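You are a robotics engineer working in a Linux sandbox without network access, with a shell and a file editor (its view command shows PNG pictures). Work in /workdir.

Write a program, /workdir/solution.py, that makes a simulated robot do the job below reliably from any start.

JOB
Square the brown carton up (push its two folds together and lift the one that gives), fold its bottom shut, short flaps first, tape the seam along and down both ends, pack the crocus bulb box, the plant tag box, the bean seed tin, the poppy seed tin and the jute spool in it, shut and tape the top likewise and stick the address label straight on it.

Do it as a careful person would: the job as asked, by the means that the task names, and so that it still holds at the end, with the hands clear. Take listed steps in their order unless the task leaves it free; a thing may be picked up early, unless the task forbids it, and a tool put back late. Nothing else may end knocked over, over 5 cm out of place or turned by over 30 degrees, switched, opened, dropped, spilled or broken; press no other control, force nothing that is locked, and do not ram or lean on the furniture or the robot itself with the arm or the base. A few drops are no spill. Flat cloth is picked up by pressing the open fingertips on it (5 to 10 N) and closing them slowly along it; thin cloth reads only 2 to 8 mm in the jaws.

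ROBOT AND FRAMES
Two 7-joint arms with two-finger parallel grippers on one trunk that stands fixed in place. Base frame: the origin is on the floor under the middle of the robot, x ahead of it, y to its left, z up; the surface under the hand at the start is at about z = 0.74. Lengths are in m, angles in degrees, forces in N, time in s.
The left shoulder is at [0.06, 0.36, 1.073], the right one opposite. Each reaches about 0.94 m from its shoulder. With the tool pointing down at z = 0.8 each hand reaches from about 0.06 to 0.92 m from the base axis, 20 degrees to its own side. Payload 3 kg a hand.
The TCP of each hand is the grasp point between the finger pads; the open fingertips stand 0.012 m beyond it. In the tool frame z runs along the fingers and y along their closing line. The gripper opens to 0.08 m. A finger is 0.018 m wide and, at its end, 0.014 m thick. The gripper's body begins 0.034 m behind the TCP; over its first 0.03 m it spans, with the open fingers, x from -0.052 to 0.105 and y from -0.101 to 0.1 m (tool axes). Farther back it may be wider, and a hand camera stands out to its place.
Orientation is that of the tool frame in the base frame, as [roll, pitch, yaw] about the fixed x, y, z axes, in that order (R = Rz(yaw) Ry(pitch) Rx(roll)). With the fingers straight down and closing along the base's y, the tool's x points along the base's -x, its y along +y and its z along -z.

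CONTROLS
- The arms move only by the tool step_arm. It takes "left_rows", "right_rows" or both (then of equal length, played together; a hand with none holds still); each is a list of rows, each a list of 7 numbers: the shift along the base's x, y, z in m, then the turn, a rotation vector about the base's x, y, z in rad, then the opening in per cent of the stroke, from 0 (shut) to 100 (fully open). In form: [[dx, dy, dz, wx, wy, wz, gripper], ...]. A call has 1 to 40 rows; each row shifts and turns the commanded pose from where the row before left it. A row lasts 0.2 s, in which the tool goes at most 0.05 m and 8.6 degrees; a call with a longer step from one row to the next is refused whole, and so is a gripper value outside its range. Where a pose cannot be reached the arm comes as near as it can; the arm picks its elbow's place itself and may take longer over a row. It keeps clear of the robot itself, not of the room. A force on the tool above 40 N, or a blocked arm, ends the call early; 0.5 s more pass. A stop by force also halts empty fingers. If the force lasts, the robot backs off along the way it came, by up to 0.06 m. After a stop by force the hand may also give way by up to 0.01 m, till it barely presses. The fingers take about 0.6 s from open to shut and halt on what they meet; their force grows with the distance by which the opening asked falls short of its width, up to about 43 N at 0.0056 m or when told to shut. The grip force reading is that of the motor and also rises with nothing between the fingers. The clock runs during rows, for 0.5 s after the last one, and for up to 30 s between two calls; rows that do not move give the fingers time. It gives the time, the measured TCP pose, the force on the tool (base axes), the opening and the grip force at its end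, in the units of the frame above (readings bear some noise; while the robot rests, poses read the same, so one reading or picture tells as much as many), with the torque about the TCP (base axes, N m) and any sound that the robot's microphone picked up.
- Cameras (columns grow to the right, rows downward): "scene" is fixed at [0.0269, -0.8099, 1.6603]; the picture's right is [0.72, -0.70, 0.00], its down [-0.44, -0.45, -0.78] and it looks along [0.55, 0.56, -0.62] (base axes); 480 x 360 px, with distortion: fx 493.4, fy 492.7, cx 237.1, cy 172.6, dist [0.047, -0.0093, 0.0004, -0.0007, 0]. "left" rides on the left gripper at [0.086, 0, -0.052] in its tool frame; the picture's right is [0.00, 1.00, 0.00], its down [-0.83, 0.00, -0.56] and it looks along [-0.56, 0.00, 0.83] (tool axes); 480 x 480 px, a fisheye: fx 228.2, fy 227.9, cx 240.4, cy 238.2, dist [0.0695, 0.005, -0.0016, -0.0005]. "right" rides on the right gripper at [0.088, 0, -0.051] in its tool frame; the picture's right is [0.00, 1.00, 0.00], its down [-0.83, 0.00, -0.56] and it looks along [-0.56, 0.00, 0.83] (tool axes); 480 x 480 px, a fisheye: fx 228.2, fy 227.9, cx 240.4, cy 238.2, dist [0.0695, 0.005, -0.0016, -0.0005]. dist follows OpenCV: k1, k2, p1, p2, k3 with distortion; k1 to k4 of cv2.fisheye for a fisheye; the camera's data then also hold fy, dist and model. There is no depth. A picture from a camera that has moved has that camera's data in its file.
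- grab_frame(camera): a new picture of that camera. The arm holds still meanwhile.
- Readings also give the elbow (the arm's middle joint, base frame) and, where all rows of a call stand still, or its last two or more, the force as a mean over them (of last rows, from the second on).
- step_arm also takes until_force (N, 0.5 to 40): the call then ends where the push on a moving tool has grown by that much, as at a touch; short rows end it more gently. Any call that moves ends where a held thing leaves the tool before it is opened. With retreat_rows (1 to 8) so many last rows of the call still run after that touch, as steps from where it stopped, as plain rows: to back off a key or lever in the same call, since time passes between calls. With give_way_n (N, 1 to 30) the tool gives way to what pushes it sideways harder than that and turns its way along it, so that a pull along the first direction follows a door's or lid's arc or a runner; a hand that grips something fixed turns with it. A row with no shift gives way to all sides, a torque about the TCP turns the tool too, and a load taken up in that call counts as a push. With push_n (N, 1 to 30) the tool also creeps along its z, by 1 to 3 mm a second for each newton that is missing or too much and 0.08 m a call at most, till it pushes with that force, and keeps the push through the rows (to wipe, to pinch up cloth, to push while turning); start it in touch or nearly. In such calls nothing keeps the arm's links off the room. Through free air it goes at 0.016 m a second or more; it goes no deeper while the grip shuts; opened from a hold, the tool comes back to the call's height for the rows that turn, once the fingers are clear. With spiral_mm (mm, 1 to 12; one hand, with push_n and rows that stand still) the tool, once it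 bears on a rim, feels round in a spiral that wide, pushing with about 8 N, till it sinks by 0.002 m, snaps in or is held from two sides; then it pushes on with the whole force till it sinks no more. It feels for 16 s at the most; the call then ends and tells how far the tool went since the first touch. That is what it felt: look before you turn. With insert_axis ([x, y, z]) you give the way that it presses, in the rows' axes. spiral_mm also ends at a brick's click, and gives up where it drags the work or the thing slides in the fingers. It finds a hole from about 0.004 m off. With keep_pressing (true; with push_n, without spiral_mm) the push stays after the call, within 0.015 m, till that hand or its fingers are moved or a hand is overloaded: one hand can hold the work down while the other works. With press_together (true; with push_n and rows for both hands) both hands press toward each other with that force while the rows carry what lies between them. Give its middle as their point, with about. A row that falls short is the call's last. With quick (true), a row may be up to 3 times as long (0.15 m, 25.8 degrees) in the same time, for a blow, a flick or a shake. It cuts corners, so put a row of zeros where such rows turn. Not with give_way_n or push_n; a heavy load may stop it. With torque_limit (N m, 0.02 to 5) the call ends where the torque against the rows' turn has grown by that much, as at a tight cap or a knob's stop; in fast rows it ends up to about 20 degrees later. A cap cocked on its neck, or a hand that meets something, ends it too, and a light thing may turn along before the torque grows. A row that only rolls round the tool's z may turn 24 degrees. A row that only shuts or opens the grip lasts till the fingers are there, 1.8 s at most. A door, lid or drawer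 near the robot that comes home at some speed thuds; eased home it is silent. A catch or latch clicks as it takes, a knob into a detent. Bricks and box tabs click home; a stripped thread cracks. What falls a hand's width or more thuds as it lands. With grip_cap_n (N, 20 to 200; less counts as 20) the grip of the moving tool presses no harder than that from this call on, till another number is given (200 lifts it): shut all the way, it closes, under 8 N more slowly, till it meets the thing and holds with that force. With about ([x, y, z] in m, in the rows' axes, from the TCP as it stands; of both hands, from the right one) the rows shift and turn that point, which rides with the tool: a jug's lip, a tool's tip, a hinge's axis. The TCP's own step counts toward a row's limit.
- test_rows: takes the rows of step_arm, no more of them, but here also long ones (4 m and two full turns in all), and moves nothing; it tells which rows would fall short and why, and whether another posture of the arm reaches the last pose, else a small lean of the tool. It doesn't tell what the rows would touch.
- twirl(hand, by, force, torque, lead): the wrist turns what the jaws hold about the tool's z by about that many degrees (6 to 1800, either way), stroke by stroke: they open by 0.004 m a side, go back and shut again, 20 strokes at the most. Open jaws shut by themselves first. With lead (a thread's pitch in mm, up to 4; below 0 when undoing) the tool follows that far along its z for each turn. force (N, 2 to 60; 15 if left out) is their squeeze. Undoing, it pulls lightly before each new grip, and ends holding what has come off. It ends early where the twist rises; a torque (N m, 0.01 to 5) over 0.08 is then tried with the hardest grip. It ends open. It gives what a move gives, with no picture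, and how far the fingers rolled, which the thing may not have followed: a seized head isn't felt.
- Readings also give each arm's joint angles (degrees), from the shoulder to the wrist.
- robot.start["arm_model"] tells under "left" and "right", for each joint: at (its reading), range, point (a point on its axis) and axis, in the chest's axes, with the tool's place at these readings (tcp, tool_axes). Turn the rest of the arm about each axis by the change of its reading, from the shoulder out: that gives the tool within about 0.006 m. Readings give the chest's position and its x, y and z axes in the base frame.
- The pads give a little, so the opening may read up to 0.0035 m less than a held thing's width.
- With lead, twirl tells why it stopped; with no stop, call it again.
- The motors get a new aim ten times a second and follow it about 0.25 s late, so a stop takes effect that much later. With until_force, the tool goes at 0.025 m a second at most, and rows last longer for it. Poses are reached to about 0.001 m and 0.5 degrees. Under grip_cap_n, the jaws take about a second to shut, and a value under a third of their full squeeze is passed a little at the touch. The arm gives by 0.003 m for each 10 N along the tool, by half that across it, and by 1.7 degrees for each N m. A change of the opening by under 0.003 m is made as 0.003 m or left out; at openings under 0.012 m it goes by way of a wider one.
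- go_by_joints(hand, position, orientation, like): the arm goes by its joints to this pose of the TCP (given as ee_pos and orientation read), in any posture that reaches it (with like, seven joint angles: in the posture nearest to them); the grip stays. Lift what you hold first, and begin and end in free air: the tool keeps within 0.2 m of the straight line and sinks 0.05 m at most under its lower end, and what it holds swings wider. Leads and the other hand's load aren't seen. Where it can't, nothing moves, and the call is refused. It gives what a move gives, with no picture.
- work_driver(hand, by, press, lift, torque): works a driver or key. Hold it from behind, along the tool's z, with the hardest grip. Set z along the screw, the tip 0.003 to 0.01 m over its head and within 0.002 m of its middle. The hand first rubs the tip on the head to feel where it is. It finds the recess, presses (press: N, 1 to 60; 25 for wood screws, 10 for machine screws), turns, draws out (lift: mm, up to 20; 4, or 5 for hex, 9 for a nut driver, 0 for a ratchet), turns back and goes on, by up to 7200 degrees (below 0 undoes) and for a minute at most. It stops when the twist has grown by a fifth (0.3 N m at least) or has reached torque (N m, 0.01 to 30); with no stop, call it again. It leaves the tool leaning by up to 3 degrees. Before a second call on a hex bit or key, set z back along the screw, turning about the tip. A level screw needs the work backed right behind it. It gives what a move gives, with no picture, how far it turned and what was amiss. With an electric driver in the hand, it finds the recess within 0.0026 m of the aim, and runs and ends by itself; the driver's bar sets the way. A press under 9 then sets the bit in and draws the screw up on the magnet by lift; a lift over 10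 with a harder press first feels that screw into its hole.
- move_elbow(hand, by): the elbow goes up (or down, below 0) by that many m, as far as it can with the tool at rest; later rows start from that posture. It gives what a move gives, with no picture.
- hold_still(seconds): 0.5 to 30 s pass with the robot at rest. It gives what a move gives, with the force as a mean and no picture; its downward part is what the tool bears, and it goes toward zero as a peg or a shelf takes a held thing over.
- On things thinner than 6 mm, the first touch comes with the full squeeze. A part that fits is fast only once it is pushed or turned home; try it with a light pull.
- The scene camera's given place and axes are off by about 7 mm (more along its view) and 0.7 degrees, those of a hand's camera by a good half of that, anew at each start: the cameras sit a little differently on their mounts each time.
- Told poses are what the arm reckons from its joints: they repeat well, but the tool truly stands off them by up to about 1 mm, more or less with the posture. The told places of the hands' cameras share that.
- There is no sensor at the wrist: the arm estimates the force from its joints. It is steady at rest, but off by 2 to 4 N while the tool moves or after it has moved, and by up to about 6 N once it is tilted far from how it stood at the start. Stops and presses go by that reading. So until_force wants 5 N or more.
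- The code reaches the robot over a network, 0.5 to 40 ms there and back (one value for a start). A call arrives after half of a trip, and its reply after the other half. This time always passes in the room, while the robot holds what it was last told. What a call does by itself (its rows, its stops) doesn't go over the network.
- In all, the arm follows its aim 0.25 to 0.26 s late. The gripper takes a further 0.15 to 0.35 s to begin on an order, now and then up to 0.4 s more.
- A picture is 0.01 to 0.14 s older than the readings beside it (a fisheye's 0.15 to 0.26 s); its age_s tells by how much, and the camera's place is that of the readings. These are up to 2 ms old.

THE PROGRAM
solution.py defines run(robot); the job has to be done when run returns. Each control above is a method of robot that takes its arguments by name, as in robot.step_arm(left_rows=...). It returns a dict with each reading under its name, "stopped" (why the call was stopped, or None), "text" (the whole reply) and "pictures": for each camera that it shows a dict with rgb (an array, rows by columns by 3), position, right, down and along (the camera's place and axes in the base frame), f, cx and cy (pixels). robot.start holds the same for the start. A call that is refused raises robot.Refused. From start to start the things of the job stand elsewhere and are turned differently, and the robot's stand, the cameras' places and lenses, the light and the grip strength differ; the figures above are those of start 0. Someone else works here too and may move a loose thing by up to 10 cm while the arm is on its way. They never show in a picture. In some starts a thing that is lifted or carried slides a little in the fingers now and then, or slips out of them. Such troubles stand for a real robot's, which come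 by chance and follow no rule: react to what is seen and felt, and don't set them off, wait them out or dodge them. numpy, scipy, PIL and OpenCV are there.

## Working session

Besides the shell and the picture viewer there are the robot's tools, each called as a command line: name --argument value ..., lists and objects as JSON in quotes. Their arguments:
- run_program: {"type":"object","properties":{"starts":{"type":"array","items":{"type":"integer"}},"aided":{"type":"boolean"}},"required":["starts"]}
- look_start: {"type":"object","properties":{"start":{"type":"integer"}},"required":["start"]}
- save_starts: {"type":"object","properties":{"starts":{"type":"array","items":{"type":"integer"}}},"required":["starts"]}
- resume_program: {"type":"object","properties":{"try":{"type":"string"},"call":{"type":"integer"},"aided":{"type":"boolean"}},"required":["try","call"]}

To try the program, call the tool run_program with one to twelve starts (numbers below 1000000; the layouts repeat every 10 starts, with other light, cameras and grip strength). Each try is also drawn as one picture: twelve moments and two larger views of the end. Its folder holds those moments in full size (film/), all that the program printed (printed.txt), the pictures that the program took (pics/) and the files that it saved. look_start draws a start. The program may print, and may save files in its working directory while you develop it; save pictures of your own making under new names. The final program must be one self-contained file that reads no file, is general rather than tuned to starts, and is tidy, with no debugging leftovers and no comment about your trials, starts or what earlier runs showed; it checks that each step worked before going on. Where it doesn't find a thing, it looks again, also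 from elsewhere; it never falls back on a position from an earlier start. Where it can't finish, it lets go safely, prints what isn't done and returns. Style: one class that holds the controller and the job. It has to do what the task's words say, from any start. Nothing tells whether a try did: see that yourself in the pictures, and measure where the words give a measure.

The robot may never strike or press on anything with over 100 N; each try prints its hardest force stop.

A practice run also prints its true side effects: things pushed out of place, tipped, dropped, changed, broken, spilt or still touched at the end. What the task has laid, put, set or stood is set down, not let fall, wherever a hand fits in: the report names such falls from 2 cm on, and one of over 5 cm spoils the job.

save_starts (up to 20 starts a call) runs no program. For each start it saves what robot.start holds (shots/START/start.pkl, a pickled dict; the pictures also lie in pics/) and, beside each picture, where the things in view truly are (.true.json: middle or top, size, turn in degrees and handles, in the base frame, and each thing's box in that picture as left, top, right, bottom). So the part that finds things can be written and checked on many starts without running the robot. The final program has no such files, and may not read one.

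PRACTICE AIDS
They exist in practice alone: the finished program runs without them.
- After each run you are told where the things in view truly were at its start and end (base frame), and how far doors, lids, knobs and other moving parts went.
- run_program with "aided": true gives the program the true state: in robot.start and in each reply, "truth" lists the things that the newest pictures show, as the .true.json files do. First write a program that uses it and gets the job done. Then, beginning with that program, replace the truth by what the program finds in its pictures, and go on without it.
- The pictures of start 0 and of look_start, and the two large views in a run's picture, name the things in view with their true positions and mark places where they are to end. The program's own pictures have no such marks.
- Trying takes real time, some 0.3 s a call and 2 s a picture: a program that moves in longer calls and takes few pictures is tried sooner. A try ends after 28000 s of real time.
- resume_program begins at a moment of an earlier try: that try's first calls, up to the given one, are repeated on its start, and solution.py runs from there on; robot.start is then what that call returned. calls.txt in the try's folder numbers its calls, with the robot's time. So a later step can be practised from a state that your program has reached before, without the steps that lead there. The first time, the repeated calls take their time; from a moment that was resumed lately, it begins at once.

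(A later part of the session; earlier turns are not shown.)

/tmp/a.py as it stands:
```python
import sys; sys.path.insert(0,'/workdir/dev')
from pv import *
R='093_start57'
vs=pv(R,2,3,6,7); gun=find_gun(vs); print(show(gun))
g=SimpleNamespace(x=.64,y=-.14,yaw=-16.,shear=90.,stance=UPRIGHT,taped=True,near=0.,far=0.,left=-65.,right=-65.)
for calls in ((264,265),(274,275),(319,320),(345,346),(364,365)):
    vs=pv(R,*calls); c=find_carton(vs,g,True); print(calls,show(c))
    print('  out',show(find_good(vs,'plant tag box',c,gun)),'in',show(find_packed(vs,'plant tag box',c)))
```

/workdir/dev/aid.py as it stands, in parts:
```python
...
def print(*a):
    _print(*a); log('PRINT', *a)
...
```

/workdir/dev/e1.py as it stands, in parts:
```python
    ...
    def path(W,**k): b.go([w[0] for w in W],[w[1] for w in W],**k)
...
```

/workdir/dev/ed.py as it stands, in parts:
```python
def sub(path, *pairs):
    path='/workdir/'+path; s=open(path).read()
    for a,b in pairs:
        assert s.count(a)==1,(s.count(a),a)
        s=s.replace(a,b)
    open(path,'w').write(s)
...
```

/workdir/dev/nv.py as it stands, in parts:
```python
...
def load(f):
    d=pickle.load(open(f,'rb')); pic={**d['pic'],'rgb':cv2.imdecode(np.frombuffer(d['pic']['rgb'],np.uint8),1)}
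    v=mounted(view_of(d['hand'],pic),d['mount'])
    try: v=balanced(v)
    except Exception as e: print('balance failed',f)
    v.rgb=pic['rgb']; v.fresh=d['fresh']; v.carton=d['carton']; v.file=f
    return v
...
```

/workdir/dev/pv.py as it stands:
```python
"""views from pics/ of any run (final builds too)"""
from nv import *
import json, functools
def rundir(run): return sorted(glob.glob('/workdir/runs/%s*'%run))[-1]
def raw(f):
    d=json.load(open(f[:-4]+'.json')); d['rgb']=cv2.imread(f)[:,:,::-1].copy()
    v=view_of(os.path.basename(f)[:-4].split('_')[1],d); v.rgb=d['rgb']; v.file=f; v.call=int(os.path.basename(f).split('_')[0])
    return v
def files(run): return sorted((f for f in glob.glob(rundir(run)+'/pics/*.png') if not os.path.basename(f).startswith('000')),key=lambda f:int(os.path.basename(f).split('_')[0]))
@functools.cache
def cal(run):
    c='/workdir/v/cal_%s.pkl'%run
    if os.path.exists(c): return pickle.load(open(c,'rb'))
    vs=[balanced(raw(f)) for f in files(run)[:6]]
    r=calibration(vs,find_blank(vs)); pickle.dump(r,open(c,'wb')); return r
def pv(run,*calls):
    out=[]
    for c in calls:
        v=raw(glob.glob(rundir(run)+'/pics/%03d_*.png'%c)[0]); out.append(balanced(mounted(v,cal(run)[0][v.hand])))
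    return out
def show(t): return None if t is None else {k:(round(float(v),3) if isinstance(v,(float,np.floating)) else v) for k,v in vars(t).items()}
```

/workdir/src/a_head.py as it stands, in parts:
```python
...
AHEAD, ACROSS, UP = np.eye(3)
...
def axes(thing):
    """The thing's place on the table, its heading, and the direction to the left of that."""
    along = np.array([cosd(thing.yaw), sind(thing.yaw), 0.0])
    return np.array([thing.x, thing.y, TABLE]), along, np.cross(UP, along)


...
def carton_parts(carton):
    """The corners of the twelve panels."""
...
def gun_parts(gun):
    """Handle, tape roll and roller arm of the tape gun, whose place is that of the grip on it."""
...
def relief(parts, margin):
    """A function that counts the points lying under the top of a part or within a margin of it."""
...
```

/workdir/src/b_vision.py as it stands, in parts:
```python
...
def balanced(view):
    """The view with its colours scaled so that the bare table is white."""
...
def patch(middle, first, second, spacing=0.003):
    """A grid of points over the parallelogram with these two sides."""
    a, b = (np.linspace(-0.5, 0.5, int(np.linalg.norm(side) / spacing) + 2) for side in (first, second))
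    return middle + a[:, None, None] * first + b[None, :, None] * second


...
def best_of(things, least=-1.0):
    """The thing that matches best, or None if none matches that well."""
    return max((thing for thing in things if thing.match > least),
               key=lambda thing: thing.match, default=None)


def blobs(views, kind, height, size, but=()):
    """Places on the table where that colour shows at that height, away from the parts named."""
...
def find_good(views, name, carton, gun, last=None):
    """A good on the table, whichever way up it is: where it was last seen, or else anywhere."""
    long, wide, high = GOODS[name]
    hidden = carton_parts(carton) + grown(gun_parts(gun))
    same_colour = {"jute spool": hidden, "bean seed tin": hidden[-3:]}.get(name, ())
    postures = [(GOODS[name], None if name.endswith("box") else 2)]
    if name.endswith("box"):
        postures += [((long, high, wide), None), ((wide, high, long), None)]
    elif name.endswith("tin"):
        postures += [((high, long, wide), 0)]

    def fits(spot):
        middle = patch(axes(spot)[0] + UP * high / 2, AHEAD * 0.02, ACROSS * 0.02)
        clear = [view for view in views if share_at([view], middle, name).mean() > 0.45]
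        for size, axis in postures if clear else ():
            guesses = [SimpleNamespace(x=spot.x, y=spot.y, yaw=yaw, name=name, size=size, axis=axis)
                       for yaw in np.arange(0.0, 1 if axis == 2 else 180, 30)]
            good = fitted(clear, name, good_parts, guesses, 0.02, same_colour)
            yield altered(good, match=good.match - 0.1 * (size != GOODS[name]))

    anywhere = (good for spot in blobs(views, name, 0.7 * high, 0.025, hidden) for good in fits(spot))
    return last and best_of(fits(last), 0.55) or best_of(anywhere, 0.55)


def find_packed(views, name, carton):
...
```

save_starts --starts '[220,221,222,223,224,225,226,227,228,229,230,231,232,233,234,235,236,237,238,239]'

```text
shots/220: start.pkl, pics/000_scene.true.json, pics/000_right.true.json, pics/000_left.true.json
shots/221: start.pkl, pics/000_scene.true.json, pics/000_right.true.json, pics/000_left.true.json
shots/222: start.pkl, pics/000_scene.true.json, pics/000_right.true.json, pics/000_left.true.json
shots/223: start.pkl, pics/000_scene.true.json, pics/000_right.true.json, pics/000_left.true.json
shots/224: start.pkl, pics/000_scene.true.json, pics/000_right.true.json, pics/000_left.true.json
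shots/225: start.pkl, pics/000_scene.true.json, pics/000_right.true.json, pics/000_left.true.json
shots/226: start.pkl, pics/000_scene.true.json, pics/000_right.true.json, pics/000_left.true.json
shots/227: start.pkl, pics/000_scene.true.json, pics/000_right.true.json, pics/000_left.true.json
shots/228: start.pkl, pics/000_scene.true.json, pics/000_right.true.json, pics/000_left.true.json
shots/229: start.pkl, pics/000_scene.true.json, pics/000_right.true.json, pics/000_left.true.json
shots/230: start.pkl, pics/000_scene.true.json, pics/000_right.true.json, pics/000_left.true.json
shots/231: start.pkl, pics/000_scene.true.json, pics/000_right.true.json, pics/000_left.true.json
shots/232: start.pkl, pics/000_scene.true.json, pics/000_right.true.json, pics/000_left.true.json
shots/233: start.pkl, pics/000_scene.true.json, pics/000_right.true.json, pics/000_left.true.json
shots/234: start.pkl, pics/000_scene.true.json, pics/000_right.true.json, pics/000_left.true.json
shots/235: start.pkl, pics/000_scene.true.json, pics/000_right.true.json, pics/000_left.true.json
shots/236: start.pkl, pics/000_scene.true.json, pics/000_right.true.json, pics/000_left.true.json
shots/237: start.pkl, pics/000_scene.true.json, pics/000_right.true.json, pics/000_left.true.json
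shots/238: start.pkl, pics/000_scene.true.json, pics/000_right.true.json, pics/000_left.true.json
shots/239: start.pkl, pics/000_scene.true.json, pics/000_right.true.json, pics/000_left.true.json
```

save_starts --starts '[240,241,242,243,244,245,246,247,248,249,250,251,252,253,254,255,256,257,258,259]'

```text
shots/240: start.pkl, pics/000_scene.true.json, pics/000_right.true.json, pics/000_left.true.json
shots/241: start.pkl, pics/000_scene.true.json, pics/000_right.true.json, pics/000_left.true.json
shots/242: start.pkl, pics/000_scene.true.json, pics/000_right.true.json, pics/000_left.true.json
shots/243: start.pkl, pics/000_scene.true.json, pics/000_right.true.json, pics/000_left.true.json
shots/244: start.pkl, pics/000_scene.true.json, pics/000_right.true.json, pics/000_left.true.json
shots/245: start.pkl, pics/000_scene.true.json, pics/000_right.true.json, pics/000_left.true.json
shots/246: start.pkl, pics/000_scene.true.json, pics/000_right.true.json, pics/000_left.true.json
shots/247: start.pkl, pics/000_scene.true.json, pics/000_right.true.json, pics/000_left.true.json
shots/248: start.pkl, pics/000_scene.true.json, pics/000_right.true.json, pics/000_left.true.json
shots/249: start.pkl, pics/000_scene.true.json, pics/000_right.true.json, pics/000_left.true.json
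shots/250: start.pkl, pics/000_scene.true.json, pics/000_right.true.json, pics/000_left.true.json
shots/251: start.pkl, pics/000_scene.true.json, pics/000_right.true.json, pics/000_left.true.json
shots/252: start.pkl, pics/000_scene.true.json, pics/000_right.true.json, pics/000_left.true.json
shots/253: start.pkl, pics/000_scene.true.json, pics/000_right.true.json, pics/000_left.true.json
shots/254: start.pkl, pics/000_scene.true.json, pics/000_right.true.json, pics/000_left.true.json
shots/255: start.pkl, pics/000_scene.true.json, pics/000_right.true.json, pics/000_left.true.json
shots/256: start.pkl, pics/000_scene.true.json, pics/000_right.true.json, pics/000_left.true.json
shots/257: start.pkl, pics/000_scene.true.json, pics/000_right.true.json, pics/000_left.true.json
shots/258: start.pkl, pics/000_scene.true.json, pics/000_right.true.json, pics/000_left.true.json
shots/259: start.pkl, pics/000_scene.true.json, pics/000_right.true.json, pics/000_left.true.json
```

save_starts --starts '[260,261,262,263,264,265,266,267,268,269,270,271,272,273,274,275,276,277,278,279]'

```text
shots/260: start.pkl, pics/000_scene.true.json, pics/000_right.true.json, pics/000_left.true.json
shots/261: start.pkl, pics/000_scene.true.json, pics/000_right.true.json, pics/000_left.true.json
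shots/262: start.pkl, pics/000_scene.true.json, pics/000_right.true.json, pics/000_left.true.json
shots/263: start.pkl, pics/000_scene.true.json, pics/000_right.true.json, pics/000_left.true.json
shots/264: start.pkl, pics/000_scene.true.json, pics/000_right.true.json, pics/000_left.true.json
shots/265: start.pkl, pics/000_scene.true.json, pics/000_right.true.json, pics/000_left.true.json
shots/266: start.pkl, pics/000_scene.true.json, pics/000_right.true.json, pics/000_left.true.json
shots/267: start.pkl, pics/000_scene.true.json, pics/000_right.true.json, pics/000_left.true.json
shots/268: start.pkl, pics/000_scene.true.json, pics/000_right.true.json, pics/000_left.true.json
shots/269: start.pkl, pics/000_scene.true.json, pics/000_right.true.json, pics/000_left.true.json
shots/270: start.pkl, pics/000_scene.true.json, pics/000_right.true.json, pics/000_left.true.json
shots/271: start.pkl, pics/000_scene.true.json, pics/000_right.true.json, pics/000_left.true.json
shots/272: start.pkl, pics/000_scene.true.json, pics/000_right.true.json, pics/000_left.true.json
shots/273: start.pkl, pics/000_scene.true.json, pics/000_right.true.json, pics/000_left.true.json
shots/274: start.pkl, pics/000_scene.true.json, pics/000_right.true.json, pics/000_left.true.json
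shots/275: start.pkl, pics/000_scene.true.json, pics/000_right.true.json, pics/000_left.true.json
shots/276: start.pkl, pics/000_scene.true.json, pics/000_right.true.json, pics/000_left.true.json
shots/277: start.pkl, pics/000_scene.true.json, pics/000_right.true.json, pics/000_left.true.json
shots/278: start.pkl, pics/000_scene.true.json, pics/000_right.true.json, pics/000_left.true.json
shots/279: start.pkl, pics/000_scene.true.json, pics/000_right.true.json, pics/000_left.true.json
```

save_starts --starts '[280,281,282,283,284,285,286,287,288,289,290,291,292,293,294,295,296,297,298,299]'

```text
shots/280: start.pkl, pics/000_scene.true.json, pics/000_right.true.json, pics/000_left.true.json
shots/281: start.pkl, pics/000_scene.true.json, pics/000_right.true.json, pics/000_left.true.json
shots/282: start.pkl, pics/000_scene.true.json, pics/000_right.true.json, pics/000_left.true.json
shots/283: start.pkl, pics/000_scene.true.json, pics/000_right.true.json, pics/000_left.true.json
shots/284: start.pkl, pics/000_scene.true.json, pics/000_right.true.json, pics/000_left.true.json
shots/285: start.pkl, pics/000_scene.true.json, pics/000_right.true.json, pics/000_left.true.json
shots/286: start.pkl, pics/000_scene.true.json, pics/000_right.true.json, pics/000_left.true.json
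shots/287: start.pkl, pics/000_scene.true.json, pics/000_right.true.json, pics/000_left.true.json
shots/288: start.pkl, pics/000_scene.true.json, pics/000_right.true.json, pics/000_left.true.json
shots/289: start.pkl, pics/000_scene.true.json, pics/000_right.true.json, pics/000_left.true.json
shots/290: start.pkl, pics/000_scene.true.json, pics/000_right.true.json, pics/000_left.true.json
shots/291: start.pkl, pics/000_scene.true.json, pics/000_right.true.json, pics/000_left.true.json
shots/292: start.pkl, pics/000_scene.true.json, pics/000_right.true.json, pics/000_left.true.json
shots/293: start.pkl, pics/000_scene.true.json, pics/000_right.true.json, pics/000_left.true.json
shots/294: start.pkl, pics/000_scene.true.json, pics/000_right.true.json, pics/000_left.true.json
shots/295: start.pkl, pics/000_scene.true.json, pics/000_right.true.json, pics/000_left.true.json
shots/296: start.pkl, pics/000_scene.true.json, pics/000_right.true.json, pics/000_left.true.json
shots/297: start.pkl, pics/000_scene.true.json, pics/000_right.true.json, pics/000_left.true.json
shots/298: start.pkl, pics/000_scene.true.json, pics/000_right.true.json, pics/000_left.true.json
shots/299: start.pkl, pics/000_scene.true.json, pics/000_right.true.json, pics/000_left.true.json
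```

save_starts --starts '[300,301,302,303,304,305,306,307,308,309,310,311,312,313,314,315,316,317,318,319]'

```text
shots/300: start.pkl, pics/000_scene.true.json, pics/000_right.true.json, pics/000_left.true.json
shots/301: start.pkl, pics/000_scene.true.json, pics/000_right.true.json, pics/000_left.true.json
shots/302: start.pkl, pics/000_scene.true.json, pics/000_right.true.json, pics/000_left.true.json
shots/303: start.pkl, pics/000_scene.true.json, pics/000_right.true.json, pics/000_left.true.json
shots/304: start.pkl, pics/000_scene.true.json, pics/000_right.true.json, pics/000_left.true.json
shots/305: start.pkl, pics/000_scene.true.json, pics/000_right.true.json, pics/000_left.true.json
shots/306: start.pkl, pics/000_scene.true.json, pics/000_right.true.json, pics/000_left.true.json
shots/307: start.pkl, pics/000_scene.true.json, pics/000_right.true.json, pics/000_left.true.json
shots/308: start.pkl, pics/000_scene.true.json, pics/000_right.true.json, pics/000_left.true.json
shots/309: start.pkl, pics/000_scene.true.json, pics/000_right.true.json, pics/000_left.true.json
shots/310: start.pkl, pics/000_scene.true.json, pics/000_right.true.json, pics/000_left.true.json
shots/311: start.pkl, pics/000_scene.true.json, pics/000_right.true.json, pics/000_left.true.json
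shots/312: start.pkl, pics/000_scene.true.json, pics/000_right.true.json, pics/000_left.true.json
shots/313: start.pkl, pics/000_scene.true.json, pics/000_right.true.json, pics/000_left.true.json
shots/314: start.pkl, pics/000_scene.true.json, pics/000_right.true.json, pics/000_left.true.json
shots/315: start.pkl, pics/000_scene.true.json, pics/000_right.true.json, pics/000_left.true.json
shots/316: start.pkl, pics/000_scene.true.json, pics/000_right.true.json, pics/000_left.true.json
shots/317: start.pkl, pics/000_scene.true.json, pics/000_right.true.json, pics/000_left.true.json
shots/318: start.pkl, pics/000_scene.true.json, pics/000_right.true.json, pics/000_left.true.json
shots/319: start.pkl, pics/000_scene.true.json, pics/000_right.true.json, pics/000_left.true.json
```

save_starts --starts '[320,321,322,323,324,325,326,327,328,329,330,331,332,333,334,335,336,337,338,339]'

```text
shots/320: start.pkl, pics/000_scene.true.json, pics/000_right.true.json, pics/000_left.true.json
shots/321: start.pkl, pics/000_scene.true.json, pics/000_right.true.json, pics/000_left.true.json
shots/322: start.pkl, pics/000_scene.true.json, pics/000_right.true.json, pics/000_left.true.json
shots/323: start.pkl, pics/000_scene.true.json, pics/000_right.true.json, pics/000_left.true.json
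shots/324: start.pkl, pics/000_scene.true.json, pics/000_right.true.json, pics/000_left.true.json
shots/325: start.pkl, pics/000_scene.true.json, pics/000_right.true.json, pics/000_left.true.json
shots/326: start.pkl, pics/000_scene.true.json, pics/000_right.true.json, pics/000_left.true.json
shots/327: start.pkl, pics/000_scene.true.json, pics/000_right.true.json, pics/000_left.true.json
shots/328: start.pkl, pics/000_scene.true.json, pics/000_right.true.json, pics/000_left.true.json
shots/329: start.pkl, pics/000_scene.true.json, pics/000_right.true.json, pics/000_left.true.json
shots/330: start.pkl, pics/000_scene.true.json, pics/000_right.true.json, pics/000_left.true.json
shots/331: start.pkl, pics/000_scene.true.json, pics/000_right.true.json, pics/000_left.true.json
shots/332: start.pkl, pics/000_scene.true.json, pics/000_right.true.json, pics/000_left.true.json
shots/333: start.pkl, pics/000_scene.true.json, pics/000_right.true.json, pics/000_left.true.json
shots/334: start.pkl, pics/000_scene.true.json, pics/000_right.true.json, pics/000_left.true.json
shots/335: start.pkl, pics/000_scene.true.json, pics/000_right.true.json, pics/000_left.true.json
shots/336: start.pkl, pics/000_scene.true.json, pics/000_right.true.json, pics/000_left.true.json
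shots/337: start.pkl, pics/000_scene.true.json, pics/000_right.true.json, pics/000_left.true.json
shots/338: start.pkl, pics/000_scene.true.json, pics/000_right.true.json, pics/000_left.true.json
shots/339: start.pkl, pics/000_scene.true.json, pics/000_right.true.json, pics/000_left.true.json
```

save_starts --starts '[340,341,342,343,344,345,346,347,348,349,350,351,352,353,354,355,356,357,358,359]'

```text
shots/340: start.pkl, pics/000_scene.true.json, pics/000_right.true.json, pics/000_left.true.json
shots/341: start.pkl, pics/000_scene.true.json, pics/000_right.true.json, pics/000_left.true.json
shots/342: start.pkl, pics/000_scene.true.json, pics/000_right.true.json, pics/000_left.true.json
shots/343: start.pkl, pics/000_scene.true.json, pics/000_right.true.json, pics/000_left.true.json
shots/344: start.pkl, pics/000_scene.true.json, pics/000_right.true.json, pics/000_left.true.json
shots/345: start.pkl, pics/000_scene.true.json, pics/000_right.true.json, pics/000_left.true.json
shots/346: start.pkl, pics/000_scene.true.json, pics/000_right.true.json, pics/000_left.true.json
shots/347: start.pkl, pics/000_scene.true.json, pics/000_right.true.json, pics/000_left.true.json
shots/348: start.pkl, pics/000_scene.true.json, pics/000_right.true.json, pics/000_left.true.json
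shots/349: start.pkl, pics/000_scene.true.json, pics/000_right.true.json, pics/000_left.true.json
shots/350: start.pkl, pics/000_scene.true.json, pics/000_right.true.json, pics/000_left.true.json
shots/351: start.pkl, pics/000_scene.true.json, pics/000_right.true.json, pics/000_left.true.json
shots/352: start.pkl, pics/000_scene.true.json, pics/000_right.true.json, pics/000_left.true.json
shots/353: start.pkl, pics/000_scene.true.json, pics/000_right.true.json, pics/000_left.true.json
shots/354: start.pkl, pics/000_scene.true.json, pics/000_right.true.json, pics/000_left.true.json
shots/355: start.pkl, pics/000_scene.true.json, pics/000_right.true.json, pics/000_left.true.json
shots/356: start.pkl, pics/000_scene.true.json, pics/000_right.true.json, pics/000_left.true.json
shots/357: start.pkl, pics/000_scene.true.json, pics/000_right.true.json, pics/000_left.true.json
shots/358: start.pkl, pics/000_scene.true.json, pics/000_right.true.json, pics/000_left.true.json
shots/359: start.pkl, pics/000_scene.true.json, pics/000_right.true.json, pics/000_left.true.json
```

save_starts --starts '[360,361,362,363,364,365,366,367,368,369,370,371,372,373,374,375,376,377,378,379]'

```text
shots/360: start.pkl, pics/000_scene.true.json, pics/000_right.true.json, pics/000_left.true.json
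shots/361: start.pkl, pics/000_scene.true.json, pics/000_right.true.json, pics/000_left.true.json
shots/362: start.pkl, pics/000_scene.true.json, pics/000_right.true.json, pics/000_left.true.json
shots/363: start.pkl, pics/000_scene.true.json, pics/000_right.true.json, pics/000_left.true.json
shots/364: start.pkl, pics/000_scene.true.json, pics/000_right.true.json, pics/000_left.true.json
shots/365: start.pkl, pics/000_scene.true.json, pics/000_right.true.json, pics/000_left.true.json
shots/366: start.pkl, pics/000_scene.true.json, pics/000_right.true.json, pics/000_left.true.json
shots/367: start.pkl, pics/000_scene.true.json, pics/000_right.true.json, pics/000_left.true.json
shots/368: start.pkl, pics/000_scene.true.json, pics/000_right.true.json, pics/000_left.true.json
shots/369: start.pkl, pics/000_scene.true.json, pics/000_right.true.json, pics/000_left.true.json
shots/370: start.pkl, pics/000_scene.true.json, pics/000_right.true.json, pics/000_left.true.json
shots/371: start.pkl, pics/000_scene.true.json, pics/000_right.true.json, pics/000_left.true.json
shots/372: start.pkl, pics/000_scene.true.json, pics/000_right.true.json, pics/000_left.true.json
shots/373: start.pkl, pics/000_scene.true.json, pics/000_right.true.json, pics/000_left.true.json
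shots/374: start.pkl, pics/000_scene.true.json, pics/000_right.true.json, pics/000_left.true.json
shots/375: start.pkl, pics/000_scene.true.json, pics/000_right.true.json, pics/000_left.true.json
shots/376: start.pkl, pics/000_scene.true.json, pics/000_right.true.json, pics/000_left.true.json
shots/377: start.pkl, pics/000_scene.true.json, pics/000_right.true.json, pics/000_left.true.json
shots/378: start.pkl, pics/000_scene.true.json, pics/000_right.true.json, pics/000_left.true.json
shots/379: start.pkl, pics/000_scene.true.json, pics/000_right.true.json, pics/000_left.true.json
```

```bash
cd /workdir; python3 dev/expo.py; df -h /workdir | tail -1
```

```text
/dev/vda        252G  5.9G   76G   8% /
Traceback (most recent call last):
  File "/workdir/dev/expo.py", line 10, in <module>
    v=raw(f[0]); b=balanced(v); white=np.nanmedian(v.colours[100:300,100:380]/(b.colours[100:300,100:380]+1e-9),(0,1))
                   ~~~~~~~~^^^
  File "<string>", line 342, in balanced
IndexError: index 0 is out of bounds for axis 0 with size 0
```

```bash
cd /workdir; python3 - <<'E'
import re
s=open('dev/expo.py').read()
s=s.replace("v=raw(f[0]); b=balanced(v); white","v=raw(f[0])\n        try: b=balanced(v)\n        except Exception as e: print('FAIL',s,h,v.place); continue\n        white")
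open('dev/expo.py','w').write(s)
E
python3 dev/expo.py
```

```text
FAIL 259 left [0.221 0.7   1.041]
519 pics; pct 0 2 10 50 90 98 100
r [151.444 163.81  177.171 197.863 218.431 231.031 254.66 ]
g [137.573 160.331 171.823 192.719 212.058 224.808 254.65 ]
b [126.022 147.549 161.554 182.416 202.414 214.928 254.66 ]
burnt [0.    0.    0.    0.    0.    0.004 0.514]
noise [ 0.766  0.868  0.997  1.652  2.9   10.022 33.301]
sharp [0.233 0.249 0.28  0.352 0.44  0.474 0.511]
cast [-0.366 -0.011  0.033  0.085  0.143  0.186  0.282]
burnt [(57, 'l', 0.51), (239, 'l', 0.2), (332, 'l', 0.16), (291, 'l', 0.06), (255, 'r', 0.03), (237, 'r', 0.02), (251, 'r', 0.01)]
dark [(2, 'l', 137.57), (30, 'r', 148.05), (358, 'r', 150.01), (262, 'l', 153.52), (360, 'r', 153.67), (112, 'r', 154.06), (252, 'r', 157.06)]
noise [(268, 'l', 33.3), (291, 'l', 21.0), (21, 'l', 17.01), (200, 'l', 13.58), (226, 'r', 13.35), (378, 'r', 12.76), (6, 'l', 11.34)]
blur [(344, 'r', 0.23), (292, 'l', 0.23), (239, 'l', 0.24), (359, 'l', 0.24), (56, 'r', 0.24), (210, 'l', 0.24), (256, 'r', 0.24)]
warm [(100, 'r', 0.28), (35, 'l', 0.27), (294, 'l', 0.24), (32, 'r', 0.2), (230, 'l', 0.2), (117, 'r', 0.2), (2, 'r', 0.2)]
cool [(272, 'r', -0.37), (279, 'r', -0.05), (216, 'l', -0.05), (276, 'r', -0.04), (241, 'r', -0.04), (236, 'r', -0.03), (253, 'r', -0.02)]
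```

```bash
cd /workdir; python3 - <<'E'
import cv2,numpy as np,pickle,glob
ims=[]
for s,h in ((259,'left'),(259,'scene'),(272,'right'),(239,'left'),(332,'left'),(291,'left'),(268,'left'),(358,'right'),(294,'left'),(100,'right')):
    im=cv2.resize(cv2.imread('shots/%d/pics/000_%s.png'%(s,h)),(300,300),interpolation=cv2.INTER_AREA); cv2.putText(im,'%d %s'%(s,h),(3,14),0,.5,(0,255,255),1); ims.append(im)
cv2.imwrite('v/m.png',np.vstack([np.hstack(ims[:5]),np.hstack(ims[5:])]))
P=[]
for d in glob.glob('shots/*'):
    st=pickle.load(open(d+'/start.pkl','rb')); P.append([int(d[6:]),*st['left_ee_pos'],*st['right_ee_pos'],*st['left_orientation'],*st['right_orientation'],*st['left_joint angles'],*st['right_joint angles']])
P=np.array(P); np.set_printoptions(precision=2,suppress=True,linewidth=220)
print(np.percentile(P[:,1:7],[0,2,50,98,100],axis=0)); print(np.percentile(P[:,13:],[0,2,50,98,100],axis=0))
for k in range(1,7):
    i,j=P[:,k].argmin(),P[:,k].argmax(); print(k,P[i,:13],'\n ',P[j,:13])
E
```

```text
[[ 0.31  0.11  0.98  0.34 -0.75  0.98]
 [ 0.43  0.12  0.98  0.44 -0.56  0.98]
 [ 0.55  0.23  1.03  0.55 -0.26  1.03]
 [ 0.66  0.67  1.08  0.65 -0.07  1.08]
 [ 0.68  0.74  1.09  0.67 -0.05  1.08]]
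[[-55.1  -30.5   -2.8   94.7   -2.5   45.1  -54.3  -48.9  -26.4   -3.2   99.5   -2.1   45.2  -48.6 ]
 [-39.31 -22.09  -0.56 103.83  -1.7   46.9  -41.19 -27.53 -23.84  -0.72 106.23  -1.5   45.88 -28.64]
 [  8.95  -3.35   5.1  127.7    0.1   55.55  14.75   6.75  -4.     4.7  130.35   0.2   54.3   11.75]
 [ 21.09  16.23   8.36 148.76   2.96  64.16  25.86  29.13  14.34   8.12 148.89   3.06  62.9   34.29]
 [ 22.6   22.6    8.5  153.3    3.6   68.5   28.4   31.1   21.7    9.6  150.6    3.2   64.4   38.6 ]]
1 [ 259.      0.31    0.7     0.99    0.67   -0.13    1.    180.      0.   -180.   -180.     -0.1  -179.9 ] 
  [   6.      0.68    0.14    1.      0.47   -0.27    1.07 -180.      0.   -180.   -180.      0.    179.9 ]
2 [  16.      0.53    0.11    1.04    0.54   -0.37    1.08 -180.      0.    180.    179.9     0.    179.9 ] 
  [ 200.      0.45    0.74    0.98    0.56   -0.19    1.06  180.      0.   -180.    180.      0.    180.  ]
3 [335.     0.63   0.21   0.98   0.48  -0.24   0.98 180.     0.   180.   180.    -0.1  179.9 ] 
  [ 317.      0.49    0.2     1.09    0.51   -0.24    0.98 -179.9     0.1   180.    180.      0.1  -180.  ]
4 [   4.      0.59    0.22    1.02    0.34   -0.67    1.03  180.      0.    180.   -180.     -0.1   180.  ] 
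  [ 259.      0.31    0.7     0.99    0.67   -0.13    1.    180.      0.   -180.   -180.     -0.1  -179.9 ]
5 [ 232.      0.5     0.17    1.01    0.44   -0.75    1.    180.      0.    179.9  -179.9     0.   -180.  ] 
  [ 239.      0.31    0.7     1.02    0.48   -0.05    1.04  179.9     0.    180.   -180.      0.   -180.  ]
6 [ 286.      0.62    0.13    1.04    0.59   -0.31    0.98 -180.      0.    179.8  -180.      0.    180.  ] 
  [ 343.      0.54    0.24    1.08    0.62   -0.29    1.08  180.      0.   -179.9  -180.      0.    180.  ]
```

View /workdir/v/m.png

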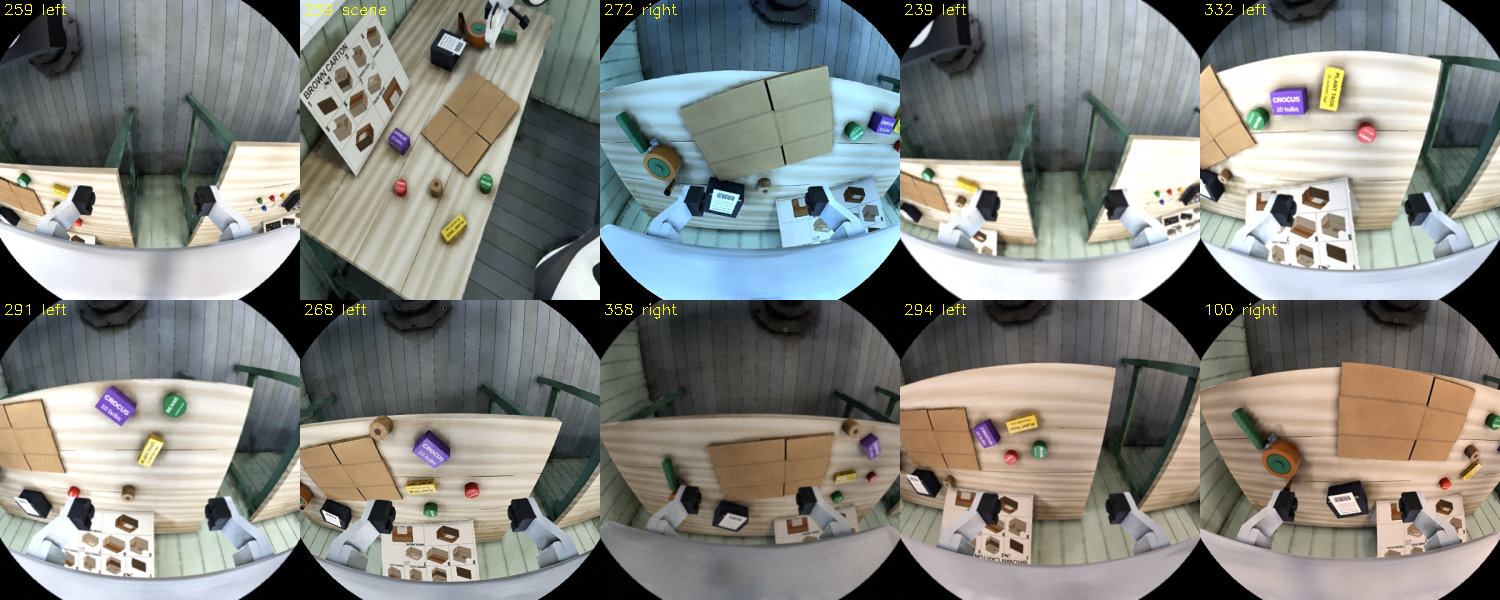

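```bash
cd /workdir
cat dev/ed.py; cat dev/aid.py | head -120; ls runs/090_start40 | grep see | tr '\n' ' ' | cut -c1-1800
```

```text
def sub(path, *pairs):
    path='/workdir/'+path; s=open(path).read()
    for a,b in pairs:
        assert s.count(a)==1,(s.count(a),a)
        s=s.replace(a,b)
    open(path,'w').write(s)
def between(path, first, last, new):
    """replaces from the line starting with first up to (not including) last"""
    path='/workdir/'+path; s=open(path).read()
    assert s.count(first)==1,(s.count(first),first)
    i=s.index(first); j=s.index(last,i+1) if last else len(s)
    open(path,'w').write(s[:i]+new+s[j:])


# ======================================================================= development hooks
import builtins, pickle, base64, sys, traceback, time, json
np.set_printoptions(precision=4, suppress=True, linewidth=200)
_print = builtins.print
def log(*a):
    with open('log.txt', 'a') as f: _print(*a, file=f)
def print(*a):
    _print(*a); log('PRINT', *a)
def short(t):
    if t is None: return 'None'
    return ' '.join('%s=%s' % (k, ('%.4f' % v if k in 'xy' else '%.1f' % v) if isinstance(v, float) else v) for k, v in vars(t).items() if k not in ('size',))

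class Spy:
    def __init__(s, robot, n):
        s.r = robot; s.start = robot.start; s.Refused = robot.Refused; s.n = n; s.T = {}; s.fresh = {}; s.pics = {}
        s.note(robot.start)
    def note(s, o):
        for e in o.get('truth') or []:
            k = e['name'].replace('brown carton ', ''); s.T[k] = e; s.fresh[k] = e
    def __getattr__(s, name):
        f = getattr(s.r, name)
        def call(**k):
            o = f(**k); s.n += 1
            st = [x.name for x in traceback.extract_stack()[:-1] if x.name not in ('move', 'travel', 'hop', 'grip', 'wait', 'unwind', '<listcomp>', 'call')]
            fr = [x for x in traceback.extract_stack()[:-1] if x.name not in ('move', 'travel', 'hop', 'grip', 'wait', 'unwind', '<listcomp>', 'call')][-1]
            if name == 'grab_frame':
                s.note(o); s.pics.update(o['pictures']); return o
            s.fresh = {}
            extra = [l for l in o['text'].split('\n') if l and not any(l.startswith(x) for x in ('time', 'left_', 'right_', 'chest', 'left joints', 'right joints', 'stops so far'))]
            hs = [h for h in SIDE if h + '_rows' in k or k.get('hand') == h]
            log('  %d %s:%d t%.0f' % (s.n, fr.name, fr.lineno, o['time']), ' | '.join('%s %s F%s w%.1f/%.0f j%s' % (h[0], np.round(np.array(o[h + '_ee_pos']) * 1000).astype(int).tolist(), np.round(o[h + '_contact_force']).astype(int).tolist(), o[h + '_grip_width'] * 1000, o[h + '_finger_force'], [round(x) for x in o[h + '_joint angles']]) for h in hs).replace(', ', ','), '!! %s' % extra if extra else '')
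            return o
        return call

def truth_carton(F, guess):
    wall = dict(right='front', left='back', far='left' if guess.taped else 'right', near='right' if guess.taped else 'left')
    end = 'top' if guess.taped else 'bottom'
    c = altered(guess)
    for n in FLAPS:
        e = F.get('%s %s flap' % (wall[n], end))
        if e: setattr(c, n, float(e['now']))
    sh = [F[k]['now'] for k in ('left wall', 'right wall') if k in F] + [180 - F[k]['now'] for k in ('back wall',) if k in F]
    if sh: c.shear = float(180 - sh[0] if c.taped else sh[0])
    obs = []
    for i, n in enumerate(hinges(c)):
        for j, k in enumerate(('brown carton' if wall[n] == 'front' else wall[n] + ' wall', '%s %s flap' % (wall[n], end))):
            if k in F: obs.append((3 * i + j, np.array(F[k]['centre'])))
    if len(obs) < 2: return None, None
    def res(v):
        P = carton_parts(altered(c, x=v[0], y=v[1], yaw=v[2]))
        return np.concatenate([P[i].mean(0) - p for i, p in obs])
    r = least_squares(res, [c.x, c.y, c.yaw], x_scale=[0.01, 0.01, 5])
    return altered(c, x=float(r.x[0]), y=float(r.x[1]), yaw=float(r.x[2])), np.abs(r.fun).max()

def truth_gun(e):
    h = e['handles'][0]; a = float(e['yaw'])
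    return SimpleNamespace(x=h[0] + 0.062 * cosd(a), y=h[1] + 0.062 * sind(a), yaw=a)
def truth_label(e):
    return SimpleNamespace(x=e['centre'][0], y=e['centre'][1], yaw=float(wrap(e['yaw'] + 90, 180)))

def diff(c, t, keys=('x', 'y', 'yaw')):
    if t is None: return 'no truth'
    return 'err ' + ','.join('%.0f' % ((getattr(c, k) - getattr(t, k)) * 1000 if k in 'xy' else wrap(getattr(c, k) - getattr(t, k), 180)) for k in keys)
def brief(c):
    return '(%.3f,%.3f,%.0f)' % (c.x, c.y, c.yaw) + (' %s%s sh%.0f f%s' % (c.stance[:2], 'T' * c.taped, c.shear, [round(getattr(c, k)) for k in FLAPS]) if hasattr(c, 'shear') else '') + ' m%.2f' % getattr(c, 'match', 0)
P = None
def spied(name, report):
    f = globals()[name]
    def g(*a, **k):
        t0 = time.process_time(); r = f(*a, **k)
        try: line = report(r, *a, **k)
        except Exception as e: line = 'report failed %r' % e
        if line: log('SEE', P.robot.n, name[5:] if name.startswith('find') else name, line, '%.0fs' % (time.process_time() - t0))
        return r
    globals()[name] = g
def rep_carton(r, views, guess=None, doubted=False):
    if not r: return 'NONE'
    t, e = truth_carton(P.robot.fresh, r)
    return brief(r) + ' ' + diff(r, t, ('x', 'y', 'yaw', 'shear', *FLAPS)) + (' RES %.3f' % e if e and e > 0.006 else '') + ' DOUBT' * doubted
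def rep_thing(key, conv):
    def rep(r, views, *a, **k):
        n = key or a[0]; e = P.robot.fresh.get(n)
        if not r: return n + ' NONE' + (' truth %s tilt %.0f' % (np.round(e['centre'], 3), e['tilt']) if e else '')
        return '%s %s %s%s' % (n[:6] * (not key), brief(r), diff(r, e and conv(e), ('x', 'y', 'yaw')[:2 + (getattr(r, 'axis', 0) != 2)]), ' TILT %.0f' % e['tilt'] if e and e['tilt'] > 20 else '') + ' FLIPPED' * getattr(r, 'flipped', 0) + ' ODD' * (not key and r.size != GOODS[n])
    return rep
spied('find_carton', rep_carton); spied('find_blank', rep_carton)
spied('calibration', lambda r, *a: rep_carton(r[1], None) + ' %s' % [np.round(m * np.repeat([1000, 57.3], 3), 1).tolist() for m in r[0].values()])
spied('find_good', rep_thing(None, lambda e: SimpleNamespace(x=e['centre'][0], y=e['centre'][1], yaw=e['yaw'])))
spied('find_gun', rep_thing('green tape gun', truth_gun)); spied('find_feeder', rep_thing('address label', truth_label))
spied('fitted', lambda r, views, kind, model, guesses, slack, *a: slack == 0.012 and len(views) == 1 and '%s m%.2f d%.0f' % (kind[:6], r.match, 1000 * apart(r, guesses[0])))
for _n in ('find_packed', 'find_table_edge', 'gun_in_hand', 'tape_shares', 'label_on_carton'): spied(_n, lambda r, *a: str(np.round(r, 3) if r is not None and not hasattr(r, 'spot') else r and r.spot))

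class Aided(Packer):
    def look(s, *hands):
        views = Packer.look(s, *hands); st = traceback.extract_stack()
        kind = next(x.name for x in st[::-1] if x.name in STEPS + ['see_carton', 'see_tape', 'see_near', 'look_out', 'reach_for_gun', 'run'])
        for v in views:
            pic = s.robot.pics[v.hand]
            with open('see_%03d_%s_%s.pkl' % (s.robot.n, kind, v.hand), 'wb') as f:
                pickle.dump(dict(hand=v.hand, mount=s.mounts[v.hand], pic={**pic, 'rgb': cv2.imencode('.png', np.ascontiguousarray(pic['rgb']))[1].tobytes()}, fresh=s.robot.fresh, carton=s.carton), f)
        return views
    def recover(s):
        s.robot.grab_frame(camera='scene'); Packer.recover(s)
    def move_good(s, plan):
        log('GOOD', plan.good.name, plan.hand, plan.spot, round(getattr(plan, 'cost', 99))); Packer.move_good(s, plan)

def checkpointed(name):
    f = getattr(Aided, name)
    def g(s, *a, **k):
        if not getattr(s, '_depth', 0):
            state = {k: v for k, v in vars(s).items() if k not in ('robot', 'reply')}
            with open('state_%03d.pkl' % s.robot.n, 'wb') as fh: pickle.dump(state, fh)
            log('STEP', name, 'call', s.robot.n)
            if name == STOP: raise SystemExit
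        s._depth = getattr(s, '_depth', 0) + 1
        try: return f(s, *a, **k)
        except Exception as e:
            if s._depth == 1: log('MISHAP', str(e)[:90], [(x.name, x.lineno) for x in traceback.extract_tb(e.__traceback__) if x.name not in ('g', 'move', 'travel', 'hop')])
see_003_look_out_left.pkl see_003_look_out_right.pkl see_006_survey_left.pkl see_006_survey_right.pkl see_009_survey_left.pkl see_009_survey_right.pkl see_017_see_carton_left.pkl see_017_see_carton_right.pkl see_028_see_carton_left.pkl see_028_see_carton_right.pkl see_038_see_carton_left.pkl see_038_see_carton_right.pkl see_058_see_carton_left.pkl see_058_see_carton_right.pkl see_070_see_carton_left.pkl see_070_see_carton_right.pkl see_084_see_carton_left.pkl see_084_see_carton_right.pkl see_093_see_carton_left.pkl see_093_see_carton_right.pkl see_097_see_near_right.pkl see_099_reach_for_gun_right.pkl see_105_tape_seam_right.pkl see_119_see_carton_left.pkl see_119_see_carton_right.pkl see_122_look_out_left.pkl see_122_look_out_right.pkl see_125_see_near_right.pkl see_127_reach_for_gun_right.pkl see_136_see_near_right.pkl see_140_see_near_right.pkl see_142_reach_for_gun_right.pkl see_148_tape_seam_right.pkl see_151_tape_seam_right.pkl see_196_see_near_right.pkl see_200_see_carton_left.pkl see_200_see_carton_right.pkl see_203_see_tape_left.pkl see_203_see_tape_right.pkl see_215_see_carton_left.pkl see_215_see_carton_right.pkl see_227_see_carton_left.pkl see_227_see_carton_right.pkl see_234_see_carton_left.pkl see_234_see_carton_right.pkl see_236_see_near_left.pkl see_238_pack_one_left.pkl see_250_see_carton_left.pkl see_250_see_carton_right.pkl see_252_see_near_left.pkl see_254_pack_one_left.pkl see_266_see_carton_left.pkl see_266_see_carton_right.pkl see_268_see_near_left.pkl see_270_pack_one_left.pkl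 see_282_see_carton_left.pkl see_282_see_carton_right.pkl see_284_see_near_left.pkl see_286_pack_one_left.pkl see_298_see_carton_left.pkl see_298_see_carton_right.pkl see_300_see_near_left.pkl see_302_pack_one_left.pkl see_312_see_near_left.pkl see_314_pack_one_left.pkl see_
```

```bash
cd /workdir; python3 - <<'E'
import sys; sys.path.insert(0,'dev')
from ed import *
sub('src/b_vision.py',
('''    def fits(spot):
        middle = patch(axes(spot)[0] + UP * high / 2, AHEAD * 0.02, ACROSS * 0.02)
''','''    def unblocked(spot):
        hits, top = relief(carton_parts(carton) + gun_parts(gun), 0.004), axes(spot)[0] + UP * high
        return [view for view in views if not hits(np.linspace(view.place, top, 120))]

    def fits(spot, views):
        middle = patch(axes(spot)[0] + UP * high / 2, AHEAD * 0.02, ACROSS * 0.02)
'''),
('''    anywhere = (good for spot in blobs(views, name, 0.7 * high, 0.025, hidden) for good in fits(spot))
    return last and best_of(fits(last), 0.55) or best_of(anywhere, 0.55)
''','''    anywhere = (good for spot in blobs(views, name, 0.7 * high, 0.025, hidden)
                for good in fits(spot, unblocked(spot)))
    return last and best_of(fits(last, views), 0.55) or best_of(anywhere, 0.55)
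'''))
E
python3 /tmp/a.py | grep out | cut -c1-60; grep -h "^SEE" runs/090_start41/log.txt | cut -c1-90 | awk '{k=$3} !(k in s) || s[k]<2 {print; s[k]++}'; ls runs/090_start41 | grep see_ | sed 's/see_[0-9]*_//' | sort | uniq -c
```

```text
  out None in {'name': 'plant tag box', 'size': (0.085, 0.03
  out None in {'name': 'plant tag box', 'size': (0.085, 0.03
  out None in {'name': 'plant tag box', 'size': (0.085, 0.03
  out None in {'name': 'plant tag box', 'size': (0.085, 0.03
  out None in {'name': 'plant tag box', 'size': (0.085, 0.03
SEE 3 blank (0.653,-0.217,-93) ly sh2 f[0, 0, 0, 0] m0.85 err -4,-4,0,0,0,0,0,0 1s
SEE 9 blank (0.658,-0.213,-93) ly sh2 f[0, 0, 0, 0] m0.60 err 1,-0,0,0,0,0,0,0 3s
SEE 9 calibration (0.656,-0.212,-93) ly sh2 f[0, 0, 0, 0] m0.60 err -1,1,-0,0,0,0,0,0 [[-0
SEE 9 table_edge 0.518 0s
SEE 9 gun  (0.702,-0.502,5) m0.89 no truth 1s
SEE 9 feeder  (0.938,-0.281,-1) m0.87 err -2,-1,-1 0s
SEE 9 good crocus (0.570,0.179,48) m1.00 err 1,2,0 1s
SEE 9 good plant  (0.700,0.248,155) m0.97 err 5,1,-0 1s
SEE 13 fitted poppy  m1.00 d1 0s
SEE 29 carton (0.646,-0.170,-85) ly sh2 f[0, 0, 0, 0] m0.94 err -0,2,-0,0,0,0,-0,-0 0s
SEE 42 carton (0.652,-0.240,-85) ly sh57 f[0, 0, 0, 0] m0.86 err -1,2,-0,0,0,0,-0,-0 0s
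SEE 112 gun  (0.705,-0.502,5) m0.82 err 1,0,-0 0s
SEE 114 fitted gun m0.88 d0 0s
SEE 120 gun_in_hand [ 1.514 -0.006] 0s
SEE 123 gun_in_hand [ 1.1   -0.007] 0s
SEE 172 tape_shares [0.933 1.   ] 0s
SEE 172 tape_shares [1. 1.] 0s
SEE 219 packed left 0s
SEE 235 packed left 0s
SEE 398 label_on_carton None 0s
SEE 400 feeder  (0.938,-0.279,1) m0.64 err -2,1,1 0s
SEE 421 label_on_carton -0.939 0s
      1 clear_lane_right.pkl
      1 look_out_left.pkl
      1 look_out_right.pkl
      4 pack_one_left.pkl
      1 pack_one_right.pkl
      2 reach_for_gun_right.pkl
     24 see_carton_left.pkl
     24 see_carton_right.pkl
      4 see_near_left.pkl
      7 see_near_right.pkl
      2 see_tape_left.pkl
      2 see_tape_right.pkl
      2 survey_left.pkl
      2 survey_right.pkl
      4 tape_seam_right.pkl
```

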